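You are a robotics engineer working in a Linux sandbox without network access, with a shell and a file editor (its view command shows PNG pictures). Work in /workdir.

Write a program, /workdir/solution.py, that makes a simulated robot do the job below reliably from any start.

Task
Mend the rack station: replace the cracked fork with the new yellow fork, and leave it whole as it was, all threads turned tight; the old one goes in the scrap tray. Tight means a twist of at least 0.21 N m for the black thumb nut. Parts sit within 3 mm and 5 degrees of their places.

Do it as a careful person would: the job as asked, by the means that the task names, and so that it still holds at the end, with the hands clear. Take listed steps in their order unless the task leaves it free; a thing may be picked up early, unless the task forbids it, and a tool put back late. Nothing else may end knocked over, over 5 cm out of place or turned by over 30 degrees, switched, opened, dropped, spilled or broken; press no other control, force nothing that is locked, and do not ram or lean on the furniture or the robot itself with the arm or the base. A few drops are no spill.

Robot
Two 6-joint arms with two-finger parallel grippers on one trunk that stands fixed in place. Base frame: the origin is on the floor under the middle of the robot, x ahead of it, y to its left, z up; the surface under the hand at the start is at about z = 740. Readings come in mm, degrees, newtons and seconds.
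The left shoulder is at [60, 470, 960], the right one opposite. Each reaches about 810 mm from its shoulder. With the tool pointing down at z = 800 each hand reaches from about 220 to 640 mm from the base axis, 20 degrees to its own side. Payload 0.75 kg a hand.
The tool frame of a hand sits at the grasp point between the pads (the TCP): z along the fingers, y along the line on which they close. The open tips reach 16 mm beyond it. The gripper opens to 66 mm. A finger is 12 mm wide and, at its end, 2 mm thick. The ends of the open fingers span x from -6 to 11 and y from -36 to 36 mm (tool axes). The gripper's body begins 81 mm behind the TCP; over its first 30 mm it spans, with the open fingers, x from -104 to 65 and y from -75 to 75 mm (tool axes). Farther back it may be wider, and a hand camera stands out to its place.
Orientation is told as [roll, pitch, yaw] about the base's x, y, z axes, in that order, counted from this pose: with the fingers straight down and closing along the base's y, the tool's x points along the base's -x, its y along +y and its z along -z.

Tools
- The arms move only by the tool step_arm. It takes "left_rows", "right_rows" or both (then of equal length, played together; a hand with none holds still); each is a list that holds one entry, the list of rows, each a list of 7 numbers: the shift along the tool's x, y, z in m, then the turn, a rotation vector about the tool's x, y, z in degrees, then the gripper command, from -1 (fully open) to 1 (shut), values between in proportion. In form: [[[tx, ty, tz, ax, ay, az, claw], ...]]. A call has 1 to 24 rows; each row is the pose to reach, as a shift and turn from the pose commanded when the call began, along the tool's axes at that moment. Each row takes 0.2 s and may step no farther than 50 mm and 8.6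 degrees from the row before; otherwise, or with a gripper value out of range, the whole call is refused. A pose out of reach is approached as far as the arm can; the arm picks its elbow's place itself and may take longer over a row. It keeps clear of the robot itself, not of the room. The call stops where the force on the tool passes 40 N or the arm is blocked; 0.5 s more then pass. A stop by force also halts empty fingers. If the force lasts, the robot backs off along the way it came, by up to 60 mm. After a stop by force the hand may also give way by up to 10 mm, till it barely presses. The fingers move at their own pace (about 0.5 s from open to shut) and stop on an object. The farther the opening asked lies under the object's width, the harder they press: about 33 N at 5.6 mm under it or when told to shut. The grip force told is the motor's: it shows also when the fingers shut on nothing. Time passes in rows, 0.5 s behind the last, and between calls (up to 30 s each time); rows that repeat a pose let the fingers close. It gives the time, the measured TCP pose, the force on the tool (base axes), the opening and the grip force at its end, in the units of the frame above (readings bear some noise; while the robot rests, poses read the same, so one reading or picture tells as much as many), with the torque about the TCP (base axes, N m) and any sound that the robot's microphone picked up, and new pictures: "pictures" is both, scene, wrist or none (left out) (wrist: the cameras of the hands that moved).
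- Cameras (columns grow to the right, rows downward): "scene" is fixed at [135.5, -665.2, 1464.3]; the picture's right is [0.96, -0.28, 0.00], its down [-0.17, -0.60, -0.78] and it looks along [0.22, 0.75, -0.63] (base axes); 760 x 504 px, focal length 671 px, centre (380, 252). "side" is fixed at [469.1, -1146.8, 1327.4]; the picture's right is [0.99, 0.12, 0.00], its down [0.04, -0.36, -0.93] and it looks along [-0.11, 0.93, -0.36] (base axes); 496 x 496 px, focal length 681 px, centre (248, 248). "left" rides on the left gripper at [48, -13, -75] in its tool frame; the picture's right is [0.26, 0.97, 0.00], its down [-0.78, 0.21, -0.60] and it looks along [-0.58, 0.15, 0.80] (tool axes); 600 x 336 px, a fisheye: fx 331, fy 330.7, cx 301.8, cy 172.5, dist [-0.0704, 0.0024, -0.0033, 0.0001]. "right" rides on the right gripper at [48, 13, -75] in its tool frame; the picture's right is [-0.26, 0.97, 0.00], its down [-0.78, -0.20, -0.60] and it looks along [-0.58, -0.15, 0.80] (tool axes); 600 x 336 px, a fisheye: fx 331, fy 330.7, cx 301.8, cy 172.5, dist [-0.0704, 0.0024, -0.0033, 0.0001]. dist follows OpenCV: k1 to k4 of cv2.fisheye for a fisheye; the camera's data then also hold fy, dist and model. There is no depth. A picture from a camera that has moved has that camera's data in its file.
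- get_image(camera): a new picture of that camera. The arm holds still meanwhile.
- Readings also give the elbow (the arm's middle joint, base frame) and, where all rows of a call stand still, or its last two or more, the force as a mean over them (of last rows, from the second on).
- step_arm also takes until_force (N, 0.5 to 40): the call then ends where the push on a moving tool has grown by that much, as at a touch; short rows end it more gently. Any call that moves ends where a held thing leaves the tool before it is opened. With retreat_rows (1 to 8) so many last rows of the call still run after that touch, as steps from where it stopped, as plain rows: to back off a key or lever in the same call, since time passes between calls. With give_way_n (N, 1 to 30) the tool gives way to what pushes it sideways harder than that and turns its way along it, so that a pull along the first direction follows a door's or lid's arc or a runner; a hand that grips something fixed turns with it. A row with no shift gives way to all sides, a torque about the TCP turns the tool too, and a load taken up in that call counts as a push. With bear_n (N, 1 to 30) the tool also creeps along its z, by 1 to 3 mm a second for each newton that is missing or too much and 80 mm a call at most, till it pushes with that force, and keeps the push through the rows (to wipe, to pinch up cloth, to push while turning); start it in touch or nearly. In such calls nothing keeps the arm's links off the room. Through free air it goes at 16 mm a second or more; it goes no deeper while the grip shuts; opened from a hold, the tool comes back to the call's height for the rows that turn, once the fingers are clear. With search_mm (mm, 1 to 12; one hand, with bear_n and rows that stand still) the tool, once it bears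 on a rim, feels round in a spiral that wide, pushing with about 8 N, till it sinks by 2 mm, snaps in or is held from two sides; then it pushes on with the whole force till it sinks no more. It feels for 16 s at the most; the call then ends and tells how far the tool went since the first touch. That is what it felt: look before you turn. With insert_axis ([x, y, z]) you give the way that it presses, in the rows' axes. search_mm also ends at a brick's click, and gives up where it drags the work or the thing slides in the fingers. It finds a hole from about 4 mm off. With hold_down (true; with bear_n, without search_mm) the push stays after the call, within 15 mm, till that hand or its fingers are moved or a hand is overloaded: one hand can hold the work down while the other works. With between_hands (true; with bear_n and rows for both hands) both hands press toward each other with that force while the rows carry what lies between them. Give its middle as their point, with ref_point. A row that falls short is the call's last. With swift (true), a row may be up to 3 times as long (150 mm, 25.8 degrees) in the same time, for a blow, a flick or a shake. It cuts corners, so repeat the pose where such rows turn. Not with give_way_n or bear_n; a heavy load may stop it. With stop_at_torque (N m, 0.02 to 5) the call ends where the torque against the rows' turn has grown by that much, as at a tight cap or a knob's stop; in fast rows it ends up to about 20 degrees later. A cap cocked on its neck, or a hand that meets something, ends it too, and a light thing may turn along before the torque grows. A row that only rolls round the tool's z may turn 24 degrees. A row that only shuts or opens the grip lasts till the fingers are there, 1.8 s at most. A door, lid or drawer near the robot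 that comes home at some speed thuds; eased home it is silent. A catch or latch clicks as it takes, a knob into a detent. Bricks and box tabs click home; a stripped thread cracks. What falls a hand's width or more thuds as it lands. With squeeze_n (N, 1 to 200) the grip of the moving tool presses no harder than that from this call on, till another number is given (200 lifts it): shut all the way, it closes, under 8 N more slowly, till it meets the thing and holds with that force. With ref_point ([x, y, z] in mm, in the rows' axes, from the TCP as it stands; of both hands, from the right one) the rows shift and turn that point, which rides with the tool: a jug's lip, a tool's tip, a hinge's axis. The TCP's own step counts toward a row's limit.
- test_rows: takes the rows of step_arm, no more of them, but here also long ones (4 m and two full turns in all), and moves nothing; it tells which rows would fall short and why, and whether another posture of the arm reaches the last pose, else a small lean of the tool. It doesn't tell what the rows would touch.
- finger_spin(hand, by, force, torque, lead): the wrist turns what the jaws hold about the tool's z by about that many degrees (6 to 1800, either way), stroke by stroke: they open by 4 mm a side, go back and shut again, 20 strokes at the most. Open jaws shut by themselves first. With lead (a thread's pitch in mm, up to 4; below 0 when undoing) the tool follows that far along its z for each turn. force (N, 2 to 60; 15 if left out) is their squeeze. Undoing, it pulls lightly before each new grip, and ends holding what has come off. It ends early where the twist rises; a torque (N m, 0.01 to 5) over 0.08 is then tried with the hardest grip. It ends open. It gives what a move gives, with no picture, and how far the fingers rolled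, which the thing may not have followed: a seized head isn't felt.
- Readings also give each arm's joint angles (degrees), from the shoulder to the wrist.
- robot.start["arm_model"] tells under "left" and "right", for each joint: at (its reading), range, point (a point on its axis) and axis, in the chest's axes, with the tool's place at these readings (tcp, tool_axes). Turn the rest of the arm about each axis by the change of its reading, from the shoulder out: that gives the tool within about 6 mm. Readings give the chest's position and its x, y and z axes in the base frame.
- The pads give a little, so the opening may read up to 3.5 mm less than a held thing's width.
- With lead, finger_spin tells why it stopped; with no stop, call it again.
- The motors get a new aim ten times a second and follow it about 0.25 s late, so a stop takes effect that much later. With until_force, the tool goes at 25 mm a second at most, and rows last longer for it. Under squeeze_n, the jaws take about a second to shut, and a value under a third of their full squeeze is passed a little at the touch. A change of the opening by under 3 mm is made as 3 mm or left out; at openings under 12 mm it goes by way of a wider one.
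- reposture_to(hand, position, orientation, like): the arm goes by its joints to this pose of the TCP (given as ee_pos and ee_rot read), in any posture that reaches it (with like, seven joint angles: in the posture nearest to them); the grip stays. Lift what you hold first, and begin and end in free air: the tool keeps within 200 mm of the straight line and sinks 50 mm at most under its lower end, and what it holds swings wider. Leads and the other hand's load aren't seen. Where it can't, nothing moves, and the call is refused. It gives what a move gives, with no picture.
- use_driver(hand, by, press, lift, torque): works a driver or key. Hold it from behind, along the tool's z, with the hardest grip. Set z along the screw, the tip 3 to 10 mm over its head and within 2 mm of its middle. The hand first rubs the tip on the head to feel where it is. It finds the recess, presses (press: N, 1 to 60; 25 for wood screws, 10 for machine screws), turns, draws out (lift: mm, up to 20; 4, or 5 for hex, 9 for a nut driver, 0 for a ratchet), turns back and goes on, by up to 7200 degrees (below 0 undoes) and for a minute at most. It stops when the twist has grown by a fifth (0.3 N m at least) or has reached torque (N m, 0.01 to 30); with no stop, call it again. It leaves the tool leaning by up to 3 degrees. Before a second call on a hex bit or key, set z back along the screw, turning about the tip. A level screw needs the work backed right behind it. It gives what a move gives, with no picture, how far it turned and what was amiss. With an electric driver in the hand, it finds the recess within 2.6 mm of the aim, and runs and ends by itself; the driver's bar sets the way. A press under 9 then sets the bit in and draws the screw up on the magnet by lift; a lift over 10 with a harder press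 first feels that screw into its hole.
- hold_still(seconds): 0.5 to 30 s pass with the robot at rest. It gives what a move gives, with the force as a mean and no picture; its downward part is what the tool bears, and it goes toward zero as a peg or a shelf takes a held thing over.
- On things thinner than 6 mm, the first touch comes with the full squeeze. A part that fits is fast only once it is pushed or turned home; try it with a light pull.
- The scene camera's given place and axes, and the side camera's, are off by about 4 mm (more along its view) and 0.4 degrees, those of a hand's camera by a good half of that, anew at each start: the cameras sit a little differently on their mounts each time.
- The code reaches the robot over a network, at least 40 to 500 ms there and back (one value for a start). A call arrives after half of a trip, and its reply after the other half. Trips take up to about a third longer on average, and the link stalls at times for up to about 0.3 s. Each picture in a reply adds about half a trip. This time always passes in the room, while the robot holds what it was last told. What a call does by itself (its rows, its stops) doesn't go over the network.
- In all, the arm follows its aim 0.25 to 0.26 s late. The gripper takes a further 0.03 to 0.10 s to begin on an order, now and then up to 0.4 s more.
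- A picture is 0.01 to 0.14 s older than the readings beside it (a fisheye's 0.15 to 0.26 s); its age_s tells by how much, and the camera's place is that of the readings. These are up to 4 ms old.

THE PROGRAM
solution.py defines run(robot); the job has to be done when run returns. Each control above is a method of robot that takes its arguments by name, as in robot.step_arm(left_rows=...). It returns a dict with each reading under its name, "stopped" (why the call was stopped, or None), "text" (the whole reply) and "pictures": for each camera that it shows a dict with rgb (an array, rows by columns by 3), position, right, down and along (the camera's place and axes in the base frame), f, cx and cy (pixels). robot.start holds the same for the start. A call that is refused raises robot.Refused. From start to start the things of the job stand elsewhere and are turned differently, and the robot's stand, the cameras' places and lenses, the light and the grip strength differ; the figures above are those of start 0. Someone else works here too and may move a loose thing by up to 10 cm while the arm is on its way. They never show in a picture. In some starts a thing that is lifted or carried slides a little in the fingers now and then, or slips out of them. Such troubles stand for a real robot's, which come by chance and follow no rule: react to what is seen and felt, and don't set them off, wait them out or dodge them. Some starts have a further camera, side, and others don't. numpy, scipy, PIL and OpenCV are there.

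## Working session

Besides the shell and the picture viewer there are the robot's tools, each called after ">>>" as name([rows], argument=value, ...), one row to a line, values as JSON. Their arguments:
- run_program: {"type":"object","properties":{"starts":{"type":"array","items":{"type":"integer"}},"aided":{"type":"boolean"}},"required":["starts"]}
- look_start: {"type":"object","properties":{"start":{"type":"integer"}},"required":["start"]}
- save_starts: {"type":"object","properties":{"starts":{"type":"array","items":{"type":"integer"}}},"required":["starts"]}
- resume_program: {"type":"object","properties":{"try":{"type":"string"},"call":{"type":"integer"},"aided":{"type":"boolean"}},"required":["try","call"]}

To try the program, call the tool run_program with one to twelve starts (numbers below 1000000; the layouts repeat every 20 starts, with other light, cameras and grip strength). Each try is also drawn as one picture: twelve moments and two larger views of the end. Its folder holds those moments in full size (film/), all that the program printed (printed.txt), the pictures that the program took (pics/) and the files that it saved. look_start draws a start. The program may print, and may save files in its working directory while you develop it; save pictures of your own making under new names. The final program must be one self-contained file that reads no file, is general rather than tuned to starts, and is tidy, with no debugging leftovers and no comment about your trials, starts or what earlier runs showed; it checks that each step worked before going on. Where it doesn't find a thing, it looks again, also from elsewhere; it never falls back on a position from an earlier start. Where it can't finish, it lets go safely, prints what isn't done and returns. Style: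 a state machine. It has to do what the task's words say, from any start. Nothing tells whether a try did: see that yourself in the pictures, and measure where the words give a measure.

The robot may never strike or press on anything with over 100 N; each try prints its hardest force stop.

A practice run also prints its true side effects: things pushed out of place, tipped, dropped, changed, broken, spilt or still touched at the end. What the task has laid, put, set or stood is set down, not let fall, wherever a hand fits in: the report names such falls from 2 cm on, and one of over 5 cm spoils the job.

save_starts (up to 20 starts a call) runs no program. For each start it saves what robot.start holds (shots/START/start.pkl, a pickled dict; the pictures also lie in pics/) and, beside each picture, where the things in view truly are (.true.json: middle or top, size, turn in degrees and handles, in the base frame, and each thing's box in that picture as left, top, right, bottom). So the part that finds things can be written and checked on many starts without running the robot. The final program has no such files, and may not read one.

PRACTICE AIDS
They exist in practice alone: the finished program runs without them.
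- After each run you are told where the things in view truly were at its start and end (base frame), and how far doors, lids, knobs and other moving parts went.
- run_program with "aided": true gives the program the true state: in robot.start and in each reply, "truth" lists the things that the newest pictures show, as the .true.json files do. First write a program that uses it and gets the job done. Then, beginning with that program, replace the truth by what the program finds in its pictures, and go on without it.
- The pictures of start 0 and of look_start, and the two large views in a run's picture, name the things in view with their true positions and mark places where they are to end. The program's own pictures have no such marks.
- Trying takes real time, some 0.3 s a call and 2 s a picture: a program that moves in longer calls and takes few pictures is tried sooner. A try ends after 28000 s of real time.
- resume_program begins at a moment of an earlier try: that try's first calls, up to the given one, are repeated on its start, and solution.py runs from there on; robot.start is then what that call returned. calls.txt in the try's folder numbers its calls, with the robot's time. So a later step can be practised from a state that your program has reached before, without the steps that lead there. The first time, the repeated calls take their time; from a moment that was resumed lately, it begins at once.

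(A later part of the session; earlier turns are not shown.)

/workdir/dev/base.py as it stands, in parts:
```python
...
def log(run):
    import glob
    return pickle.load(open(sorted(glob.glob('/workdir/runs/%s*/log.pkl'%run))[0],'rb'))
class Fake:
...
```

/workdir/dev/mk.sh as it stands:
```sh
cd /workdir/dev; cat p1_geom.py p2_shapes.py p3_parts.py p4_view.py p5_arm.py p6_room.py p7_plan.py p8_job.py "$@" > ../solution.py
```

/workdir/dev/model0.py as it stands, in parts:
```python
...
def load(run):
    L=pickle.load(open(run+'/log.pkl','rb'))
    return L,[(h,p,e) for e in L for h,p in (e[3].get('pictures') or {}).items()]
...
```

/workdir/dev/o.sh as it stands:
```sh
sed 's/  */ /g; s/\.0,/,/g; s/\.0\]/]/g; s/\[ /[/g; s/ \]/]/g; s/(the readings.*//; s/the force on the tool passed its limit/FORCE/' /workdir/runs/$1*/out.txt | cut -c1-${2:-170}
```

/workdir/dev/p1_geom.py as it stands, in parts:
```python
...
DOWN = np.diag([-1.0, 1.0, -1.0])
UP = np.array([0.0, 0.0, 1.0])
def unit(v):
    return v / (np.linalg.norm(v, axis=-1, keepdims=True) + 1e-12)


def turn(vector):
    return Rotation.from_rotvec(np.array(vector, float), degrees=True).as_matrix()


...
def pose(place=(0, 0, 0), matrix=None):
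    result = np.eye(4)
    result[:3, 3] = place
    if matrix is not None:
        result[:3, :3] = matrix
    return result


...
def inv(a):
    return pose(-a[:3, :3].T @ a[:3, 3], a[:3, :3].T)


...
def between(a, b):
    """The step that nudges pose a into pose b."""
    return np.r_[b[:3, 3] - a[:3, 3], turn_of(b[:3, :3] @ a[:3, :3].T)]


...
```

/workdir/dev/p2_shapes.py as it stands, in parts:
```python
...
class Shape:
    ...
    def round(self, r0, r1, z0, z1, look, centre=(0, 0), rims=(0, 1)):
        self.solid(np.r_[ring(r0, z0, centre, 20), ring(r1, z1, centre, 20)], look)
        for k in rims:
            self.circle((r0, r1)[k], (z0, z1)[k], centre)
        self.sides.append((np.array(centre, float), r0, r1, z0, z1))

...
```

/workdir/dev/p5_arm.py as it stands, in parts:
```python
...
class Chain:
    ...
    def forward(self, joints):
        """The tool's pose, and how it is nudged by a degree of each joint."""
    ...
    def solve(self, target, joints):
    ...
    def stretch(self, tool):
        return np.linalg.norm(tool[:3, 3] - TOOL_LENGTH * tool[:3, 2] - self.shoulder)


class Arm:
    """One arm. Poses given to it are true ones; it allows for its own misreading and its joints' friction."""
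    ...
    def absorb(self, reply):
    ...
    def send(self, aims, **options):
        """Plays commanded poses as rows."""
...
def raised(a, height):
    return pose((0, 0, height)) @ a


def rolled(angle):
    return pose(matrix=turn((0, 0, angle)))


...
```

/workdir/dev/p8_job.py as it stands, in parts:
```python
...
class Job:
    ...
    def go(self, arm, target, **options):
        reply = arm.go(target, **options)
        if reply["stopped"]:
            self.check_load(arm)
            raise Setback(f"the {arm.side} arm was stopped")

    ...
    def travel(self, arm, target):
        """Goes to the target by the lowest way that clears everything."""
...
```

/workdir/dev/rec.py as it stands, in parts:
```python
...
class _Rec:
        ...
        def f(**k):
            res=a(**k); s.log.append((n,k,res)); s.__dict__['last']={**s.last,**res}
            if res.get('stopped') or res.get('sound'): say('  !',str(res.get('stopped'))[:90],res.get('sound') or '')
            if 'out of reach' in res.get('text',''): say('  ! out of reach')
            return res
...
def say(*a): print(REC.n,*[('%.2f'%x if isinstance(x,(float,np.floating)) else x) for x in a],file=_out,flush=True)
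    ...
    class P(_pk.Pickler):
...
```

>>> resume_program(try="016_start1", call=245, aided=true)

```text
start 1: the program ran to its end; ended at 624 s after 40 calls; force stops 0; side effects: fork new is still touched; picture: runs/017_start1/film.png
truly, at the start (base frame, mm): yellow fork middle [364.0, 124.0, 747.0], turned 131.0 degrees; clamp bar middle [455.0, -10.0, 830.0], turned -90.0 degrees; empty tool holder middle [395.0, -10.0, 831.0], turned -90.0 degrees; black thumb nut middle [455.0, 38.0, 845.0], turned -90.0 degrees; black thumb nut middle [455.0, -58.0, 845.0], turned -90.0 degrees; cracked fork middle [425.0, -10.0, 817.0], turned -90.0 degrees; fork scrap top [440.0, -210.0, 744.0], turned -90.0 degrees; scrap tray middle [440.0, -210.0, 752.0], turned -90.0 degrees; flange disc middle [355.0, -380.0, 744.0], turned -90.0 degrees; long sanding strip middle [460.0, -380.0, 763.0], turned 0.0 degrees; rack station leaflet middle [637.0, -10.0, 873.0], turned -90.0 degrees; long sanding strip middle [460.0, -418.0, 763.0], turned 0.0 degrees; long sanding strip middle [460.0, -456.0, 763.0], turned 0.0 degrees; flange disc middle [355.0, -470.0, 744.0], turned -90.0 degrees; long strip rack middle [460.0, -475.0, 747.0], turned -90.0 degrees; long sanding strip middle [460.0, -494.0, 763.0], turned 0.0 degrees
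truly, at the end (base frame, mm): yellow fork middle [422.0, -6.0, 835.0], turned -90.0 degrees; clamp bar middle [456.0, 214.0, 746.0], turned -30.0 degrees; empty tool holder middle [276.0, -295.0, 802.0], turned -90.0 degrees; black thumb nut middle [473.0, 140.0, 749.0], turned -48.0 degrees; black thumb nut middle [303.0, -175.0, 749.0], turned -33.0 degrees; cracked fork middle [436.0, -210.0, 751.0], turned -90.0 degrees; fork scrap top [441.0, -210.0, 744.0], turned -90.0 degrees; rack station leaflet middle [637.0, -10.0, 873.0], turned -90.0 degrees; scrap tray middle [441.0, -210.0, 752.0], turned -90.0 degrees; flange disc middle [355.0, -380.0, 744.0], turned -90.0 degrees; flange disc middle [355.0, -470.0, 744.0], turned -90.0 degrees; long sanding strip middle [460.0, -380.0, 763.0], turned 0.0 degrees; long sanding strip middle [460.0, -418.0, 763.0], turned 0.0 degrees; slotted hub middle [345.0, -560.0, 758.0], turned -90.0 degrees; long sanding strip middle [460.0, -456.0, 763.0], turned 0.0 degrees; long sanding strip middle [460.0, -494.0, 763.0], turned 0.0 degrees
```

```bash
cd /workdir && sh dev/o.sh 017 700
```

```text
249 see l 0.59 104 [1.2 0.4 -0.2 0. -0.1 0.1]
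252 before 0 0 part [-0.6 2.3 11. 0.7 0.2 0.2]
253 ! stopped in row 2 (left hand): it sank and bears again, or is held from two sides; the comm 
253 time_s: 524.5
left_ee_pos: [432.9, -13.8, 833.3]
left_ee_rot: [0.2, -19.8, 3]
left_ft_force: [0.4, -1.3, 4.9]
left_mean force: [-0.63, 1.41, 7.81]
left_torque: [-0.12, 0.2, -0.01]
left_finger_gap: 55.5
left_finger_force: 32.8
left_joint angles: [58, 55.7, 0, 45.5, -18.5, 70.1, 66]
left_elbow: [208.9, 231.2, 1080.1]
right_ee_pos: [218.1, -320.7, 1036.7]
right_ee_rot: [-0.5, -3.8, 63.4]
right_ft_force: [0.5, 0, -0.3]
right_mean force: [0.17, 0.17, -0.1]
right_torque: [-0.03, -0.01, 0]
right_finger_gap: 66.1
right_finger_force: 0.0
right_joint angles: [42.6, -29.3, 0, 122.2, 0.8, 83.5, -20.9]
right_elbow: [-10.1, -533.9, 1251.1]
left joints allow a turn about the tool's z of: [240, -110]
the left tool went since the first touch: [-0.1, -0.4, 0.3]
chest position: [-0.3, 0.1, 959.8]
chest axes: [[1, 0, 0.0001], [0, 1, -0.0001], [-0.0001, 0.0001, 1]]
stopped in row 
253 after part [-0.3 -0.1 1.1 1.7 -0.3 0.6] dt 17.80 F [0.4 -1.3 4.9] off [-3. -2.4 -0.7 -0.4 -0.1 -0.4]
254 seen part [-0.1 0. 1.5 1.8 -0.2 0.6]
255 up35 [-2.6 3.9 18.2 1.4 0.7 0.3]
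258 before 1.50 0 part [1. -1.8 19. -0.9 -0.5 -0.4]
259 ! stopped in row 2 (left hand): it sank and bears again, or is held from two sides; the comm 
259 ['the left tool went since the first touch: [-4.6, 3.6, -9.7]', 'stopped in row 2 (left hand): it sank and bears again, or is held from two sides; the commanded pose is now the measured one']
259 after part [-0.5 0.2 1.9 -0.7 -1.9 0.2] dt 9.70 F [0. -2.5 1.5] off [3.2 2.3 -6. 0.9 0.5 0.8]
260 held 0.75 173 [-0.5 0. -0.4 -0. -1.2 -0.1] true-belief [1 0 -1] yaw -0 tilt 4/3
260 seen part [-0.2 0.4 2.4 -0.6 -3.1 0.3]
261 up35 [-3.4 5. 18.6 1.5 1. 0.2]
264 before 0 1.50 part [0.2 0.4 12.8 0. 0.3 -0.1]
265 ! stopped in row 2 (left hand): it sank and bears again, or is held from two sides; the comm 
265 ['the left tool went since the first touch: [-0.3, 0.3, -8.4]', 'stopped in row 2 (left hand): it sank and bears again, or is held from two sides; the commanded pose is now the measured one']
265 after part [0.1 -0.2 0.6 -0. 0.3 0.] dt 4.50 F [-1.5 0.9 3.9] off [1.8 3.1 -6.1 0.5 0. 0.7]
266 seen part [0.4 -0.3 0.7 -0.1 0.1 -0.1]
267 up35 [-2.5 3.7 17.1 1.6 0.8 0.3]
270 before -1.50 0 part [0. -0.6 15.1 -0.3 -0.1 0.3]
271 ['the left tool went since the first touch: [-3.6, 1.1, -1.9]']
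271 after part [-0.5 -4.1 9.4 -2.4 -2.5 -1.4] dt 18.70 F [-1.1 -1.1 7.5] off [0.6 -0.7 12. -0.8 -0.8 -0.]
272 held 0.78 170 [-0.7 0.1 -1.8 -0.2 -4.3 -0.] true-belief [0 0 -1] yaw 0 tilt 7/7
272 seen part [-0.1 -4. 11.6 -2.2 -6.7 -1.3]
273 up35 [-3.4 7. 11.8 2. 2.3 1.4]
276 before 0 -1.50 part [-0.8 0.8 9.6 0.6 0.6 0.4]
277 ! stopped in row 2 (left hand): it sank and bears again, or is held from two sides; the comm 
277 ['the left tool went since the first touch: [0.1, 0.1, 0.3]', 'stopped in row 2 (left hand): it sank and bears again, or is held from two sides; the commanded pose is now the measured one']
277 after part [0.4 -0.7 0.8 1.6 1.2 -1.] dt 17.40 F [1.7 -3.4 5.4] off [5.3 -3.6 8.4 -1.3 -1.4 -1.]
278 seen part [0.5 -0.4 1.2 1.5 0.4 -0.9]
279 up35 [-0.6 2. 25.6 0.8 0.3 0.1]
282 before 2 2 part [1.3 1.7 16.7 0.2 -0.2 -0.5]
283 ! stopped in row 2 (left hand): it sank and bears again, or is held from two sides; the comm 
283 ['the left tool went since the first touch: [-4.8, 2.6, -9.4]', 'stopped in row 2 (left hand): it sank and bears again, or is held from two sides; the commanded pose is now the measured one']
283 after part [0.1 -0. 1.8 -0.7 -1.6 0.] dt 9.50 F [2.3 -3.8 5.] off [3.1 1.3 -2.9 -0.1 0.1 0.6]
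284 seen part [0.2 0.1 2.1 -0.7 -2.4 0.]
285 up35 [-2.3 4.2 17.1 1.4 1.2 0.2]
285 END t=623 setbacks 0
```

```bash
cd /workdir
cat > dev/opts.py <<'E'
RESUME=('016_start1',245); VERB=False; LOUD=('LOWER_ON','SCREW_ON','SLIDE_IN')
def EXP(J):
    part, arm, seat = J.move.part, J.move.arm, J.move.target
    J.travel(arm, raised(seat, part.lead+70) @ inv(J.held))
    c=arm.chain.solve(arm.aim,arm.joints); say('q',arm.joints,'e',np.round(c-arm.joints,2).tolist())
    for j,st in ((2,.25),(4,.2),(1,.25),(0,.1),(3,.1)):
        q0=arm.joints.copy(); rows=[]; oth=np.zeros(6)
        for d in [1]*8+[-1]*16+[1]*8:
            c[j]+=d*st; qb=arm.joints; arm.send([arm.chain.forward(c)[0]]); dq=arm.joints-qb
            rows.append(int(round(dq[j]*100))); oth=np.maximum(oth,np.abs(dq))
        say('j',j,rows,'others',np.round(oth*100).astype(int).tolist(),'e',np.round(c-arm.joints,2).tolist())
E
sh dev/mk.sh rec.py
```

```text
(no output)
```

>>> resume_program(try="016_start1", call=245, aided=true)

```text
start 1: the program ran to its end; ended at 640 s after 163 calls; force stops 0; side effects: fork new is still touched; picture: runs/018_start1/film.png
truly, at the start (base frame, mm): yellow fork middle [364.0, 124.0, 747.0], turned 131.0 degrees; clamp bar middle [455.0, -10.0, 830.0], turned -90.0 degrees; empty tool holder middle [395.0, -10.0, 831.0], turned -90.0 degrees; black thumb nut middle [455.0, 38.0, 845.0], turned -90.0 degrees; black thumb nut middle [455.0, -58.0, 845.0], turned -90.0 degrees; cracked fork middle [425.0, -10.0, 817.0], turned -90.0 degrees; fork scrap top [440.0, -210.0, 744.0], turned -90.0 degrees; scrap tray middle [440.0, -210.0, 752.0], turned -90.0 degrees; flange disc middle [355.0, -380.0, 744.0], turned -90.0 degrees; long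 sanding strip middle [460.0, -380.0, 763.0], turned 0.0 degrees; rack station leaflet middle [637.0, -10.0, 873.0], turned -90.0 degrees; long sanding strip middle [460.0, -418.0, 763.0], turned 0.0 degrees; long sanding strip middle [460.0, -456.0, 763.0], turned 0.0 degrees; flange disc middle [355.0, -470.0, 744.0], turned -90.0 degrees; long strip rack middle [460.0, -475.0, 747.0], turned -90.0 degrees; long sanding strip middle [460.0, -494.0, 763.0], turned 0.0 degrees
truly, at the end (base frame, mm): yellow fork middle [426.0, -11.0, 904.0], turned -90.0 degrees; clamp bar middle [456.0, 214.0, 746.0], turned -30.0 degrees; empty tool holder middle [276.0, -295.0, 802.0], turned -90.0 degrees; black thumb nut middle [473.0, 140.0, 749.0], turned -48.0 degrees; black thumb nut middle [303.0, -175.0, 749.0], turned -33.0 degrees; cracked fork middle [436.0, -210.0, 751.0], turned -90.0 degrees; fork scrap top [441.0, -210.0, 744.0], turned -90.0 degrees; rack station leaflet middle [637.0, -10.0, 873.0], turned -90.0 degrees; scrap tray middle [441.0, -210.0, 752.0], turned -90.0 degrees; flange disc middle [355.0, -380.0, 744.0], turned -90.0 degrees; flange disc middle [355.0, -470.0, 744.0], turned -90.0 degrees; long sanding strip middle [460.0, -380.0, 763.0], turned 0.0 degrees; long sanding strip middle [460.0, -418.0, 763.0], turned 0.0 degrees; slotted hub middle [345.0, -560.0, 758.0], turned -90.0 degrees; long sanding strip middle [460.0, -456.0, 763.0], turned 0.0 degrees; long sanding strip middle [460.0, -494.0, 763.0], turned 0.0 degrees
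```

```bash
cd /workdir && sh dev/o.sh 018 700
```

```text
248 q [57.2 51.5 39. -15.9 79. 61.5] e [0.32, -2.39, 1.5, -0.17, -1.09, 0.38]
280 j 2 [82, 1, -6, 60, 43, -1, 45, 44, -74, 22, -50, -47, 13, -1, -6, -44, -92, -9, -58, -39, -33, 1, 38, -26, -14, 52, 35, 0, 140, -47, 34, 7] others [9, 43, 140, 14, 93, 18] e [0.06, -1.52, 0.78, -0.03, -0.84, 0.06]
312 j 4 [-7, 2, -44, 74, 57, -11, 9, 99, 13, 8, -34, -8, -89, 0, -60, -2, -35, -27, 2, 33, -44, -68, -44, -29, -2, -1, -10, 154, -31, 6, 21, 58] others [4, 20, 145, 21, 154, 12] e [-0, -1.33, 1.08, -0.13, -0.76, 0.25]
344 j 1 [-1, -5, 2, 7, 72, -2, 16, 4, 16, 17, -13, 6, 5, -11, -3, 3, -22, -42, -76, -3, -22, -2, -6, -23, 3, -31, 22, -1, 9, -13, 7, 38] others [5, 76, 103, 17, 91, 10] e [-0.04, -0.87, 1.62, -0.14, -1.11, 0.04]
376 j 0 [-1, -2, 4, 2, 19, 6, 16, 12, 4, -2, -1, 0, -1, -6, -1, -12, -5, -6, -15, -18, -3, -11, -19, -7, -1, -1, -1, 0, 2, 1, 1, 1] others [19, 39, 71, 10, 62, 10] e [0.43, -1.22, 1.16, -0.08, -0.4, 0.15]
408 j 3 [0, 0, 22, 0, 4, -9, 60, 0, 0, 0, -13, -22, -4, 1, -5, -35, 0, -5, 0, 5, -46, 9, -43, 1, 0, 0, 0, 23, 26, 0, 5, 0] others [10, 28, 110, 60, 88, 17] e [0.11, -1.22, 1.42, 0.18, -1.16, 0.25]
408 END t=639 setbacks 0
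```

```bash
cd /workdir && cat > dev/t.py <<'E'
exec(open('/workdir/dev/base.py').read())
L=log('016'); 
for side in ('left','right'):
    prev=None; Z=[];R=[];O=[]
    for i,e in enumerate(L):
        n,k,r=e
        if side+'_ee_pos' not in r: continue
        arm=Arm(Fake(L[0][2]),side) if prev is None else arm
        arm.absorb(r); q=arm.joints.copy()
        if prev is not None and n=='step_arm':
            if side+'_rows' in k:
                rows=np.array(k[side+'_rows'][0])
                if np.abs(rows[:,:6]).max()<1e-9: Z.append(q-prev)
                elif np.abs(rows[:,:5]).max()<1e-6: R.append(q-prev)
            else: O.append(q-prev)
        prev=q
    for nm,A in (('zero',Z),('roll',R),('other',O)):
        A=np.array(A); print(side,nm,len(A),np.round(np.median(np.abs(A),0),2),np.round(np.percentile(np.abs(A),90,axis=0),2))
print(L[5][2]['text'][:1500])
E
python dev/t.py
```

```text
left zero 24 [0.01 0.18 0.38 0.06 0.33 0.07] [0.04 0.33 0.58 0.17 0.74 0.33]
left roll 14 [  0.03   0.21   0.73   0.06   0.46 318.93] [  0.09   0.58   1.39   0.17   1.12 319.24]
left other 100 [0. 0. 0. 0. 0. 0.] [0.04 0.05 0.05 0.04 0.04 0.08]
right zero 22 [0.03 0.05 0.11 0.09 0.18 0.09] [0.07 0.38 0.42 0.33 0.5  0.57]
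right roll 14 [  0.05   0.12   0.24   0.07   0.29 318.43] [  0.07   0.38   0.83   0.15   0.73 318.84]
right other 157 [0. 0. 0. 0. 0. 0.] [0.03 0.03 0.04 0.03 0.04 0.06]
taken
```

```bash
cd /workdir && cat > dev/t.py <<'E'
exec(open('/workdir/dev/base.py').read())
L=log('018'); st=pickle.load(open('/workdir/runs/018_start1/snaps.pkl','rb'))['start']
arm=Arm(Fake(st),'left'); E=[];T=[];Q=[]
arm.absorb(L[248][2]); c=arm.joints+np.array([0.32, -2.39, 1.5, -0.17, -1.09, 0.38]); aim=arm.chain.forward(c)[0]
for i in range(249,409):
    n,k,r=L[i]; row=np.array(k['left_rows'][0][-1]); aim=aim@pose(row[:3]*1000,turn(row[3:6])); arm.absorb(r)
    c=arm.chain.solve(aim,arm.joints); J=arm.chain.forward(arm.joints)[1]
    tau=J[:3].T@arm.force/np.radians(1)/1000+J[3:].T@arm.torque
    E.append(c-arm.joints); T.append(tau); Q.append(arm.joints.copy())
E=np.array(E);T=np.array(T);Q=np.array(Q)
for j in range(6):
    p=np.polyfit(E[:,j],T[:,j],1); res=T[:,j]-np.polyval(p,E[:,j])
    print(j,'e mean %.2f sd %.2f'%(E[:,j].mean(),E[:,j].std()),'tau sd %.3f slope %.3f Nm/deg off %.2f res %.3f'%(T[:,j].std(),p[0],p[1],res.std()))
print(np.round(np.corrcoef(np.diff(Q,axis=0).T),2))
for j in (2,4): 
    x=E[:,j]-E[:,j].mean(); print(j,[round(float(np.mean(x[k:]*x[:len(x)-k])/x.var()),2) for k in range(6)], np.histogram(E[:,j],8))
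print([round(L[i][2]['time_s']-L[i-1][2]['time_s'],1) for i in range(250,270)])
E
python dev/t.py
```

```text
0 e mean 0.05 sd 0.17 tau sd 0.388 slope -0.216 Nm/deg off -0.03 res 0.386
1 e mean -1.40 sd 0.38 tau sd 0.595 slope -0.166 Nm/deg off 0.31 res 0.592
2 e mean 1.17 sd 0.44 tau sd 0.879 slope -0.064 Nm/deg off 0.27 res 0.878
3 e mean -0.08 sd 0.10 tau sd 0.112 slope 0.052 Nm/deg off 0.05 res 0.112
4 e mean -0.83 sd 0.37 tau sd 0.743 slope -1.046 Nm/deg off -0.96 res 0.632
5 e mean 0.18 sd 0.08 tau sd 0.028 slope -0.034 Nm/deg off 0.01 res 0.027
[[ 1.    0.   -0.03 -0.16  0.02  0.18]
 [ 0.    1.   -0.45  0.04  0.27 -0.19]
 [-0.03 -0.45  1.   -0.06 -0.62  0.14]
 [-0.16  0.04 -0.06  1.    0.08 -0.47]
 [ 0.02  0.27 -0.62  0.08  1.   -0.02]
 [ 0.18 -0.19  0.14 -0.47 -0.02  1.  ]]
2 [1.0, 0.73, 0.55, 0.34, 0.14, 0.03] (array([ 5,  5, 28, 49, 40, 22,  6,  5]), array([-0.03,  0.28,  0.58,  0.89,  1.2 ,  1.5 ,  1.81,  2.11,  2.42]))
4 [1.0, 0.56, 0.43, 0.23, 0.14, -0.01] (array([10, 18, 37, 42, 29, 19,  2,  3]), array([-1.68, -1.43, -1.18, -0.93, -0.68, -0.43, -0.18,  0.07,  0.32]))
[0.8, 0.8, 0.9, 0.8, 0.9, 0.8, 1.0, 1.0, 0.8, 0.9, 0.8, 0.9, 0.8, 0.8, 0.9, 0.8, 0.9, 0.8, 0.9, 0.8]
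```

```bash
cd /workdir
cat > dev/opts.py <<'E'
RESUME=('016_start1',245); VERB=False; LOUD=('LOWER_ON','SCREW_ON','SLIDE_IN')
def EXP(J):
    part, arm, seat = J.move.part, J.move.arm, J.move.target
    T=raised(seat, part.lead+70) @ inv(J.held)
    J.travel(arm, T)
    def series(nm,f,n=10):
        Q=[arm.joints.copy()]; P=[arm.read[:3,3]]
        for _ in range(n): f(); Q.append(arm.joints.copy()); P.append(arm.read[:3,3])
        d=np.diff(Q,axis=0)
        say(nm,'q2 %.0f'%Q[-1][2],np.round(d[:,2]*100).astype(int).tolist(),'rms',np.round(np.sqrt((d**2).mean(0))*100).astype(int).tolist(),'sd',np.std(P[1:],0))
    series('n1',lambda:arm.send([arm.aim]))
    series('n4',lambda:arm.send([arm.aim]*4))
    series('n16',lambda:arm.send([arm.aim]*16))
    series('hold',lambda:arm.absorb(J.robot.hold_still(seconds=1)),4)
    series('until',lambda:arm.send([arm.aim]*4,until_force=35),8)
    series('swift',lambda:arm.send([arm.aim]*4,swift=True),8)
    series('torq',lambda:arm.send([arm.aim]*4,stop_at_torque=3),8)
    u=unit((T[:3,3]-arm.chain.shoulder)*(1,1,0))
    for back in (60,130):
        J.go(arm,pose(-back*u)@T); series('back%d'%back,lambda:arm.send([arm.aim]*4))
    J.go(arm,pose(18*u)@T); series('far',lambda:arm.send([arm.aim]*4))
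    J.go(arm,T); A=arm.aim
    def rep():
        r=J.robot.reposture_to(hand='left',position=[float(x) for x in A[:3,3]],orientation=[float(x) for x in Rotation.from_matrix(A[:3,:3]@DOWN.T).as_euler('xyz',degrees=True)]); arm.absorb(r); rep.r=r
    series('repost',rep,6); say(rep.r['text'][-300:],between(A,arm.read))
E
sh dev/mk.sh rec.py
```

```text
(no output)
```

>>> resume_program(try="016_start1", call=245, aided=true)

```text
start 1: the program ran to its end; ended at 660 s after 101 calls; force stops 0; side effects: fork new is still touched; picture: runs/019_start1/film.png
truly, at the start (base frame, mm): yellow fork middle [364.0, 124.0, 747.0], turned 131.0 degrees; clamp bar middle [455.0, -10.0, 830.0], turned -90.0 degrees; empty tool holder middle [395.0, -10.0, 831.0], turned -90.0 degrees; black thumb nut middle [455.0, 38.0, 845.0], turned -90.0 degrees; black thumb nut middle [455.0, -58.0, 845.0], turned -90.0 degrees; cracked fork middle [425.0, -10.0, 817.0], turned -90.0 degrees; fork scrap top [440.0, -210.0, 744.0], turned -90.0 degrees; scrap tray middle [440.0, -210.0, 752.0], turned -90.0 degrees; flange disc middle [355.0, -380.0, 744.0], turned -90.0 degrees; long sanding strip middle [460.0, -380.0, 763.0], turned 0.0 degrees; rack station leaflet middle [637.0, -10.0, 873.0], turned -90.0 degrees; long sanding strip middle [460.0, -418.0, 763.0], turned 0.0 degrees; long sanding strip middle [460.0, -456.0, 763.0], turned 0.0 degrees; flange disc middle [355.0, -470.0, 744.0], turned -90.0 degrees; long strip rack middle [460.0, -475.0, 747.0], turned -90.0 degrees; long sanding strip middle [460.0, -494.0, 763.0], turned 0.0 degrees
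truly, at the end (base frame, mm): yellow fork middle [424.0, -9.0, 890.0], turned -90.0 degrees; clamp bar middle [456.0, 214.0, 746.0], turned -30.0 degrees; empty tool holder middle [276.0, -295.0, 802.0], turned -90.0 degrees; black thumb nut middle [473.0, 140.0, 749.0], turned -48.0 degrees; black thumb nut middle [303.0, -175.0, 749.0], turned -33.0 degrees; cracked fork middle [436.0, -210.0, 751.0], turned -90.0 degrees; fork scrap top [441.0, -210.0, 744.0], turned -90.0 degrees; rack station leaflet middle [637.0, -10.0, 873.0], turned -90.0 degrees; scrap tray middle [441.0, -210.0, 752.0], turned -90.0 degrees; flange disc middle [355.0, -380.0, 744.0], turned -90.0 degrees; flange disc middle [355.0, -470.0, 744.0], turned -90.0 degrees; long sanding strip middle [460.0, -380.0, 763.0], turned 0.0 degrees; long sanding strip middle [460.0, -418.0, 763.0], turned 0.0 degrees; slotted hub middle [345.0, -560.0, 758.0], turned -90.0 degrees; long sanding strip middle [460.0, -456.0, 763.0], turned 0.0 degrees; long sanding strip middle [460.0, -494.0, 763.0], turned 0.0 degrees
```

```bash
cd /workdir && sh dev/o.sh 019 400
```

```text
258 n1 q2 39 [17, 2, 2, -4, 20, -4, 2, -4, 2, -8] rms [2, 5, 9, 3, 7, 3] sd [0.3 0.2 0.3]
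268 n4 q2 39 [-8, 0, -12, -2, 20, 19, 0, -12, -10, 17] rms [2, 7, 12, 4, 9, 3] sd [0.2 0.1 0.6]
278 n16 q2 39 [-1, -12, 19, -12, 21, -4, -16, 15, -2, -8] rms [2, 8, 13, 4, 10, 4] sd [0.3 0.3 1.2]
282 hold q2 39 [-2, 24, -16, -2] rms [2, 8, 14, 3, 11, 5] sd [0.1 0.1 0.1]
290 until q2 39 [-2, 0, -2, -4, -17, 13, 0, -2] rms [1, 4, 8, 3, 5, 2] sd [0. 0.1 0.1]
298 swift q2 39 [-2, 23, -2, 0, -8, 6, 0, -2] rms [1, 5, 9, 2, 7, 1] sd [0. 0. 0.2]
306 torq q2 39 [4, -2, 0, 0, -2, 0, -2, 0] rms [0, 1, 2, 0, 1, 1] sd [0. 0. 0.1]
317 back60 q2 70 [3, 3, 3, 8, 0, 12, 1, 0, 1, -5] rms [2, 4, 5, 4, 5, 4] sd [0.3 0.1 0.4]
328 back130 q2 93 [5, 4, 1, 1, 16, 3, 1, -1, 1, 1] rms [2, 4, 6, 3, 6, 4] sd [0.3 0. 0.2]
339 far q2 28 [22, 4, -14, 5, -14, -7, 4, 35, -11, -16] rms [2, 8, 16, 4, 11, 3] sd [0.4 0.1 0.1]
346 repost q2 41 [117, -16, 4, 4, 2, 4] rms [3, 10, 48, 5, 18, 10] sd [0.4 0.1 0.]
346 orce: [0.7, 1.1, 0.1]
right_torque: [0, 0.01, 0.01]
right_finger_gap: 66.1
right_finger_force: 0.1
right_joint angles: [42.6, -29.4, 0, 122.2, 0.9, 83.5, -21]
right_elbow: [-10.1, -535.1, 1251]
chest position: [-0.2, 0, 959.8]
chest axes: [[1, 0, 0], [0, 1, 0], [0, 0, 1]] [0.1 3.7 -20.5 1.8 1.3 -0.1]
346 END t=660 setbacks 0
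```

```bash
cd /workdir
cat > dev/opts.py <<'E'
RESUME=('016_start1',245); VERB=False; LOUD=('LOWER_ON','SCREW_ON','SLIDE_IN')
def EXP(J):
    part, arm, seat = J.move.part, J.move.arm, J.move.target
    T=raised(seat, part.lead+70) @ inv(J.held)
    J.travel(arm, T)
    def series(nm,f,n=8):
        Q=[np.array(REC.last['left_joint angles'])[arm.chain.used]]; P=[arm.read[:3,3]]
        for k in range(n): f(k); Q.append(np.array(REC.last['left_joint angles'])[arm.chain.used]); P.append(arm.read[:3,3])
        d=np.diff(Q,axis=0)
        say(nm,'q2 %.0f'%Q[-1][2],np.round(d[:,2]*10).astype(int).tolist(),'rms',np.round(np.sqrt((d**2).mean(0))*100).astype(int).tolist(),'sd',np.std(P[1:],0))
    A=arm.aim
    def wig(s,n=1,tail=0):
        return lambda k: arm.send([raised(A,s*((k+i)%2)) for i in range(n)]+[raised(A,s*((k+n-1)%2))]*tail)
    for s in (0.002,0.03,0.15,0.6):
        series('s%g'%s,wig(s)); series('s%g n7'%s,wig(s,7))
    series('roll',lambda k:arm.send([A@rolled(3*(k%2))]))
    series('roll n7',lambda k:arm.send([A@rolled(3*((k+i)%2)) for i in range(7)]))
    u=unit((T[:3,3]-arm.chain.shoulder)*(1,1,0))
    for back in (30,70):
        J.go(arm,pose(-back*u)@T); A=arm.aim; series('back%d'%back,wig(.6,7))
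E
sh dev/mk.sh rec.py
```

```text
(no output)
```

>>> resume_program(try="016_start1", call=245, aided=true)

```text
start 1: the program ran to its end; ended at 653 s after 101 calls; force stops 0; side effects: fork new is still touched; picture: runs/020_start1/film.png
truly, at the start (base frame, mm): yellow fork middle [364.0, 124.0, 747.0], turned 131.0 degrees; clamp bar middle [455.0, -10.0, 830.0], turned -90.0 degrees; empty tool holder middle [395.0, -10.0, 831.0], turned -90.0 degrees; black thumb nut middle [455.0, 38.0, 845.0], turned -90.0 degrees; black thumb nut middle [455.0, -58.0, 845.0], turned -90.0 degrees; cracked fork middle [425.0, -10.0, 817.0], turned -90.0 degrees; fork scrap top [440.0, -210.0, 744.0], turned -90.0 degrees; scrap tray middle [440.0, -210.0, 752.0], turned -90.0 degrees; flange disc middle [355.0, -380.0, 744.0], turned -90.0 degrees; long sanding strip middle [460.0, -380.0, 763.0], turned 0.0 degrees; rack station leaflet middle [637.0, -10.0, 873.0], turned -90.0 degrees; long sanding strip middle [460.0, -418.0, 763.0], turned 0.0 degrees; long sanding strip middle [460.0, -456.0, 763.0], turned 0.0 degrees; flange disc middle [355.0, -470.0, 744.0], turned -90.0 degrees; long strip rack middle [460.0, -475.0, 747.0], turned -90.0 degrees; long sanding strip middle [460.0, -494.0, 763.0], turned 0.0 degrees
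truly, at the end (base frame, mm): yellow fork middle [382.0, 45.0, 901.0], turned -90.0 degrees; clamp bar middle [456.0, 214.0, 746.0], turned -30.0 degrees; empty tool holder middle [276.0, -295.0, 802.0], turned -90.0 degrees; black thumb nut middle [473.0, 140.0, 749.0], turned -48.0 degrees; black thumb nut middle [303.0, -175.0, 749.0], turned -33.0 degrees; cracked fork middle [436.0, -210.0, 751.0], turned -90.0 degrees; fork scrap top [441.0, -210.0, 744.0], turned -90.0 degrees; rack station leaflet middle [637.0, -10.0, 873.0], turned -90.0 degrees; scrap tray middle [441.0, -210.0, 752.0], turned -90.0 degrees; flange disc middle [355.0, -380.0, 744.0], turned -90.0 degrees; flange disc middle [355.0, -470.0, 744.0], turned -90.0 degrees; long sanding strip middle [460.0, -380.0, 763.0], turned 0.0 degrees; long sanding strip middle [460.0, -418.0, 763.0], turned 0.0 degrees; slotted hub middle [345.0, -560.0, 758.0], turned -90.0 degrees; long sanding strip middle [460.0, -456.0, 763.0], turned 0.0 degrees; long sanding strip middle [460.0, -494.0, 763.0], turned 0.0 degrees
```

```bash
cd /workdir && sh dev/o.sh 020 400
```

```text
256 s0.002 q2 39 [0, 1, 0, 0, 0, 1, 0, 0] rms [4, 5, 5, 0, 4, 0] sd [0.2 0.2 0.2]
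264 s0.002 n7 q2 40 [0, 1, 0, 0, 0, 1, 0, 0] rms [4, 6, 5, 0, 0, 4] sd [0.2 0.1 0.8]
272 s0.03 q2 40 [0, 0, 0, 0, 0, 0, 0, 0] rms [0, 4, 0, 4, 0, 0] sd [0.1 0.1 0.3]
280 s0.03 n7 q2 40 [0, 0, 0, 0, 0, 1, 0, 0] rms [4, 5, 4, 0, 0, 4] sd [0.1 0.2 0.6]
288 s0.15 q2 40 [0, 0, 0, 0, 0, 0, 0, 0] rms [0, 4, 0, 0, 4, 0] sd [0.2 0.2 0.2]
296 s0.15 n7 q2 40 [4, -3, -1, -1, 1, 0, 0, 3] rms [0, 4, 22, 0, 23, 0] sd [0.3 0.3 1.1]
304 s0.6 q2 40 [0, 0, 0, -1, -2, 0, 0, 0] rms [0, 4, 8, 0, 7, 0] sd [0.1 0.2 0.8]
312 s0.6 n7 q2 40 [0, -4, -1, 1, 1, -1, 5, 1] rms [0, 0, 24, 0, 25, 0] sd [0.2 0.4 1.5]
320 roll q2 40 [-1, 1, 0, 0, -1, 0, 1, 0] rms [0, 4, 7, 8, 30, 199] sd [0.4 0.5 0.3]
328 roll n7 q2 40 [-5, 3, 1, -1, 9, 5, -7, -2] rms [0, 4, 49, 8, 40, 192] sd [0.4 0.6 2.9]
337 back30 q2 58 [1, 1, 0, 1, 0, 0, 0, 0] rms [5, 8, 6, 4, 5, 4] sd [0.5 0.2 0.7]
346 back70 q2 73 [1, 0, 0, 0, 0, 0, 0, 0] rms [5, 6, 4, 0, 8, 0] sd [0.3 0.3 0.8]
346 END t=653 setbacks 0
```

```bash
cd /workdir
cat > dev/opts.py <<'E'
RESUME=('016_start1',245); VERB=False; LOUD=('LOWER_ON','SCREW_ON','SLIDE_IN')
def EXP(J):
    part, arm, seat = J.move.part, J.move.arm, J.move.target
    T=raised(seat, part.lead+90) @ inv(J.held)
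    u=unit((T[:3,3]-arm.chain.shoulder)*(1,1,0)); w=np.cross(UP,u)
    def series(nm,d,n,rows,js):
        E=[]
        for k in range(n):
            A=arm.aim; arm.send([pose(d*(i+1)/rows)@A for i in range(rows)]); E.append(arm.chain.solve(arm.aim,arm.joints)-arm.joints)
        E=np.round(np.array(E)*10).astype(int); say(nm,*['e%d %s'%(j,' '.join(map(str,E[:,j]))) for j in js])
    for back in (0,35,80):
        J.travel(arm, pose(-back*u)@T); say('stretch',arm.chain.stretch(arm.read),arm.joints)
        series('down',-4*UP,10,4,(1,2,4)); series('up',4*UP,10,4,(1,2,4))
        series('in',-2*u,7,3,(1,2,4)); series('out',2*u,7,3,(1,2,4))
        series('side',2*w,6,3,(0,2,3,5)); series('side',-2*w,6,3,(0,2,3,5))
E
sh dev/mk.sh rec.py
```

```text
(no output)
```

>>> resume_program(try="016_start1", call=245, aided=true)

```text
start 1: the program ran to its end; ended at 689 s after 143 calls; force stops 0; side effects: fork new is still touched; picture: runs/021_start1/film.png
truly, at the start (base frame, mm): yellow fork middle [364.0, 124.0, 747.0], turned 131.0 degrees; clamp bar middle [455.0, -10.0, 830.0], turned -90.0 degrees; empty tool holder middle [395.0, -10.0, 831.0], turned -90.0 degrees; black thumb nut middle [455.0, 38.0, 845.0], turned -90.0 degrees; black thumb nut middle [455.0, -58.0, 845.0], turned -90.0 degrees; cracked fork middle [425.0, -10.0, 817.0], turned -90.0 degrees; fork scrap top [440.0, -210.0, 744.0], turned -90.0 degrees; scrap tray middle [440.0, -210.0, 752.0], turned -90.0 degrees; flange disc middle [355.0, -380.0, 744.0], turned -90.0 degrees; long sanding strip middle [460.0, -380.0, 763.0], turned 0.0 degrees; rack station leaflet middle [637.0, -10.0, 873.0], turned -90.0 degrees; long sanding strip middle [460.0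, -418.0, 763.0], turned 0.0 degrees; long sanding strip middle [460.0, -456.0, 763.0], turned 0.0 degrees; flange disc middle [355.0, -470.0, 744.0], turned -90.0 degrees; long strip rack middle [460.0, -475.0, 747.0], turned -90.0 degrees; long sanding strip middle [460.0, -494.0, 763.0], turned 0.0 degrees
truly, at the end (base frame, mm): yellow fork middle [377.0, 55.0, 927.0], turned -90.0 degrees; clamp bar middle [456.0, 214.0, 746.0], turned -30.0 degrees; empty tool holder middle [276.0, -295.0, 802.0], turned -90.0 degrees; black thumb nut middle [473.0, 140.0, 749.0], turned -48.0 degrees; black thumb nut middle [303.0, -175.0, 749.0], turned -33.0 degrees; cracked fork middle [436.0, -210.0, 751.0], turned -90.0 degrees; fork scrap top [441.0, -210.0, 744.0], turned -90.0 degrees; rack station leaflet middle [637.0, -10.0, 873.0], turned -90.0 degrees; flange disc middle [355.0, -380.0, 744.0], turned -90.0 degrees; scrap tray middle [441.0, -210.0, 752.0], turned -90.0 degrees; flange disc middle [355.0, -470.0, 744.0], turned -90.0 degrees; long sanding strip middle [460.0, -380.0, 763.0], turned 0.0 degrees; long sanding strip middle [460.0, -418.0, 763.0], turned 0.0 degrees; slotted hub middle [345.0, -560.0, 758.0], turned -90.0 degrees; long sanding strip middle [460.0, -456.0, 763.0], turned 0.0 degrees; long sanding strip middle [460.0, -494.0, 763.0], turned 0.0 degrees
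```

```bash
cd /workdir && sh dev/o.sh 021 400
```

```text
248 stretch 592.91 [57.2 51.7 34.9 -15.7 82.9 60.]
258 down e1 -22 -22 -21 -21 -20 -20 -19 -20 -19 -18 e2 14 13 16 21 17 16 12 15 16 20 e4 -8 -8 -10 -13 -11 -11 -8 -12 -10 -12
268 up e1 -18 -18 -18 -18 -18 -16 -16 -15 -13 -11 e2 12 6 5 3 8 6 7 2 3 4 e4 -9 -7 -6 -5 -8 -6 -6 -4 -3 -5
275 in e1 -21 -21 -23 -22 -21 -20 -22 e2 16 13 15 16 12 11 14 e4 -9 -7 -7 -9 -6 -5 -7
282 out e1 -16 -8 -3 -4 -2 -2 -3 e2 7 4 3 4 1 1 3 e4 -8 -6 -5 -6 -4 -3 -5
288 side e0 -2 -3 -5 -5 -4 -5 e2 9 13 16 4 5 6 e3 2 2 2 2 2 3 e5 -4 -2 -3 -5 -4 -4
294 side e0 -3 -1 1 3 4 3 e2 4 0 0 3 5 7 e3 2 1 1 0 0 0 e5 -3 -1 0 3 5 5
295 stretch 558.15 [57.6 39.3 57. -16.6 72.8 63.8]
305 down e1 -14 -13 -12 -11 -9 -6 -6 -4 -2 -1 e2 4 9 7 5 6 6 5 7 5 6 e4 -2 -5 -3 -5 -2 -2 -3 -2 -2 -2
315 up e1 -3 -4 -6 -8 -9 -11 -12 -12 -13 -13 e2 1 -4 -3 -5 -2 -3 -2 -9 -7 -4 e4 0 1 -2 1 1 -1 0 4 2 -1
322 in e1 -17 -19 -18 -15 -13 -15 -15 e2 5 10 8 3 2 5 5 e4 -3 -4 -4 -1 -1 -2 -3
329 out e1 -10 -5 -1 3 4 2 2 e2 -4 -5 -5 -7 -8 -7 -8 e4 2 0 -1 0 0 1 2
335 side e0 -2 -4 -4 -5 -4 -4 e2 -6 -5 -4 0 -1 0 e3 2 3 2 2 2 2 e5 -1 -2 -2 -3 -2 -2
341 side e0 -1 1 3 3 4 3 e2 0 -1 -2 -3 -3 -3 e3 2 1 1 0 0 0 e5 1 3 4 5 6 5
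342 stretch 515.26 [58.2 29. 74.7 -17.5 65.7 67.1]
352 down e1 -10 -8 -6 -4 -2 0 3 4 3 5 e2 5 7 3 6 3 3 1 3 3 -1 e4 0 -3 0 -1 1 2 2 1 1 3
362 up e1 1 -1 -4 -6 -8 -9 -12 -12 -13 -11 e2 -4 -7 -7 -9 -8 -12 -8 -8 -7 -10 e4 4 3 3 4 3 5 3 2 2 4
369 in e1 -12 -11 -12 -13 -14 -12 -11 e2 -2 2 1 3 4 3 1 e4 1 1 2 1 1 2 2
376 out e1 -7 -3 2 1 1 4 5 e2 -6 -9 -12 -6 -6 -10 -11 e4 2 2 5 1 3 5 5
382 side e0 -3 -4 -4 -3 -3 -4 e2 -9 -6 -3 -2 -2 0 e3 2 3 2 2 2 2 e5 -5 -5 -4 -4 -4 -5
388 side e0 -1 1 3 4 4 3 e2 -1 -2 -5 -4 -5 -5 e3 1 1 1 0 0 0 e5 -2 0 2 2 3 3
388 END t=688 setbacks 0
```

```bash
cd /workdir
cat > dev/t.py <<'E'
exec(open('/workdir/dev/base.py').read())
L=log('016')
for side in ('left','right'):
  arm=Arm(Fake(L[0][2]),side)
  for hyp in (0,1):
    arm.absorb(L[0][2]); aim=arm.read.copy(); out=[]
    for i,(n,k,r) in enumerate(L):
        if n=='step_arm' and side+'_rows' in k:
            row=np.array(k[side+'_rows'][0][-1])
            if hyp==0: aim=aim@pose(row[:3]*1000,turn(row[3:6]))
            else:
                R=arm.read[:3,:3]; aim=pose(aim[:3,3]+R@row[:3]*1000,turn(R@row[3:6])@aim[:3,:3])
            arm.absorb(r)
            if r['stopped'] or 'out of reach' in r['text']: aim=arm.read; print('reset',i)
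            e=arm.chain.solve(aim,arm.joints)-arm.joints
            out.append((i,arm.joints[2],*e,arm.chain.stretch(aim)-arm.chain.stretch(arm.read)))
    A=np.array(out)
    print(side,hyp,'sd',np.round(A[:,2:].std(0),2))
    if hyp==0:
        for a in range(0,len(A),12): print('  ',np.round(np.median(A[a:a+12],0),1).tolist())
E
python dev/t.py
```

```text
left 0 sd [0.17 0.85 0.86 0.28 0.53 0.4  1.31]
   [107.0, 34.9, 0.2, -0.6, 0.7, 0.0, -0.5, 0.2, -0.9]
   [121.5, 35.4, 0.2, -0.7, 1.4, 0.1, -0.8, 0.3, -1.6]
   [133.5, 35.0, 0.2, -0.8, 1.6, 0.1, -1.1, 0.3, -1.8]
   [145.5, 34.6, 0.2, -0.6, 1.3, 0.1, -0.6, 0.4, -1.4]
   [157.5, 34.9, 0.2, -1.2, 0.9, 0.1, -0.6, -0.0, -1.2]
   [173.5, 51.2, 0.2, -0.2, 0.7, -0.1, -0.5, 0.0, -1.7]
   [190.5, 66.4, 0.2, -0.4, 0.6, -0.1, -0.3, 0.3, -0.9]
   [232.5, 91.9, 0.0, 0.4, 0.2, -0.0, -0.2, -0.1, -0.7]
   [249.0, 48.0, 0.2, -0.2, 0.3, 0.1, -0.2, 0.3, -0.6]
   [265.0, 47.8, 0.2, -0.2, 0.9, 0.1, -0.4, 0.3, -1.6]
   [280.5, 48.4, 0.2, -0.3, 0.9, 0.1, -0.6, 0.3, -1.9]
   [296.5, 101.1, 0.2, 0.3, 0.0, -0.6, -0.0, 0.6, -0.2]
   [311.5, 26.5, 0.2, -2.0, 1.7, 0.2, -0.9, 0.2, -1.3]
   [318.0, 124.3, 0.6, 0.7, -1.1, -0.3, 0.3, 0.7, 4.9]
left 1 sd [0.5  1.98 4.5  1.58 4.   1.72 7.14]
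right 0 sd [0.23 0.76 0.58 0.27 0.41 0.39 1.35]
   [15.0, 51.0, 0.3, 0.1, 0.4, 0.1, -0.2, 0.1, -0.8]
   [30.5, 99.9, 0.2, -1.3, 0.2, 0.0, -0.2, 0.1, -1.0]
   [48.0, 47.1, 0.3, -0.1, 0.4, -0.1, -0.4, 0.4, -0.7]
   [60.5, 47.3, 0.3, -0.2, 0.7, -0.0, -0.4, 0.3, -1.2]
   [72.5, 47.0, 0.2, -0.2, 0.8, -0.0, -0.4, -0.0, -1.2]
   [84.5, 46.9, 0.3, -0.2, 0.1, -0.0, -0.1, 0.2, -0.2]
   [99.5, 115.5, -0.2, 0.2, 0.1, -0.1, 0.0, 0.1, -0.3]
   [217.5, 81.8, 0.1, 0.2, 0.2, -0.3, -0.1, 0.2, -0.5]
   [227.5, 108.5, -0.2, 0.5, -0.2, -0.5, -0.1, -0.0, 0.8]
right 1 sd [0.58 1.13 1.91 1.22 2.3  1.14 5.27]
```

```bash
cd /workdir && cat > dev/t.py <<'E'
exec(open('/workdir/dev/base.py').read())
import glob
for run in ('010','012','013','014','015','016'):
  L=log(run)
  for side in ('left','right'):
    arm=Arm(Fake(L[0][2]),side); aim=arm.read.copy(); out=[]
    for i,(n,k,r) in enumerate(L):
        if n=='step_arm' and side+'_rows' in k:
            rows=np.array(k[side+'_rows'][0]); q0=arm.joints.copy()
            cs=[arm.chain.solve(aim,q0)]
            for row in rows: cs.append(arm.chain.solve(aim@pose(row[:3]*1000,turn(row[3:6])),cs[-1]))
            aim=aim@pose(rows[-1,:3]*1000,turn(rows[-1,3:6])); arm.absorb(r)
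            if r['stopped'] or 'out of reach' in r['text']: aim=arm.read; continue
            cs=np.array(cs); mono=np.abs(cs[-1]-cs[0])>0.9*np.abs(np.diff(cs,axis=0)).sum(0)
            d=np.sign(cs[-1]-cs[0])*mono*(np.abs(arm.joints-q0)>[.3,.5,.8,.2,.6,.6])
            if np.linalg.norm(arm.force)<9: out.append((1/np.sin(np.radians(arm.joints[2]/2)),*(cs[-1]-arm.joints),*d))
        elif side+'_ee_pos' in r: arm.absorb(r)
    A=np.array(out)
    if len(A)<25: continue
    s=''
    for j in range(6):
        m=A[:,7+j]!=0; X=np.c_[np.ones(m.sum()),A[m,7+j],A[m,0]-2] if j in(1,2,4) else np.c_[np.ones(m.sum()),A[m,7+j]]; y=A[m,1+j]; w=np.ones(len(y))
        if len(y)<6: s+=' | -'; continue
        for _ in range(8): p=np.linalg.lstsq(X*w[:,None],y*w,rcond=None)[0]; res=y-X@p; w=1/np.sqrt(1+(res/.3)**2)
        s+=' | '+' '.join('%.2f'%x for x in p)+' ~%.2f'%(1.48*np.median(np.abs(res)))
    print(run,side[0],len(A),s)
E
python dev/t.py
```

```text
010 l 187  | 0.01 0.30 ~0.08 | -0.67 0.62 -0.44 ~0.42 | 0.26 -0.01 0.74 ~0.45 | -0.22 0.07 ~0.12 | -0.02 -0.08 -0.44 ~0.48 | -0.01 0.39 ~0.39
010 r 124  | 0.02 0.25 ~0.07 | -0.86 0.71 -0.35 ~0.23 | 0.62 0.12 0.73 ~0.31 | -0.00 0.04 ~0.10 | -0.47 -0.11 -0.33 ~0.20 | -0.14 0.46 ~0.37
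012 l 238  | - | 1.60 0.68 -2.49 ~0.09 | -4.73 -0.32 5.29 ~0.15 | - | 0.27 0.02 -0.82 ~0.28 | -
013 l 53  | - | - | -11.87 1.98 10.91 ~0.03 | - | 5.76 0.90 -5.50 ~0.04 | -
014 l 124  | 0.02 0.35 ~0.07 | -0.65 0.72 -0.38 ~0.42 | 0.55 0.04 0.31 ~0.62 | -0.19 0.06 ~0.23 | -0.25 -0.03 -0.30 ~0.35 | 0.04 0.51 ~0.25
014 r 76  | -0.03 0.29 ~0.24 | -0.90 0.79 -0.19 ~0.23 | 0.44 0.41 0.52 ~0.29 | 0.09 -0.01 ~0.19 | -0.40 0.10 -0.29 ~0.17 | -0.02 0.40 ~0.53
016 l 154  | 0.07 0.23 ~0.16 | -0.79 0.77 -0.52 ~0.24 | 0.37 0.27 0.36 ~0.51 | -0.06 0.11 ~0.23 | -0.31 0.12 -0.28 ~0.32 | 0.05 0.45 ~0.30
016 r 95  | 0.05 0.28 ~0.22 | -0.64 0.76 -0.45 ~0.36 | -0.01 0.55 0.47 ~0.32 | -0.27 0.01 ~0.17 | -0.07 0.21 -0.31 ~0.22 | -0.03 0.35 ~0.37
```

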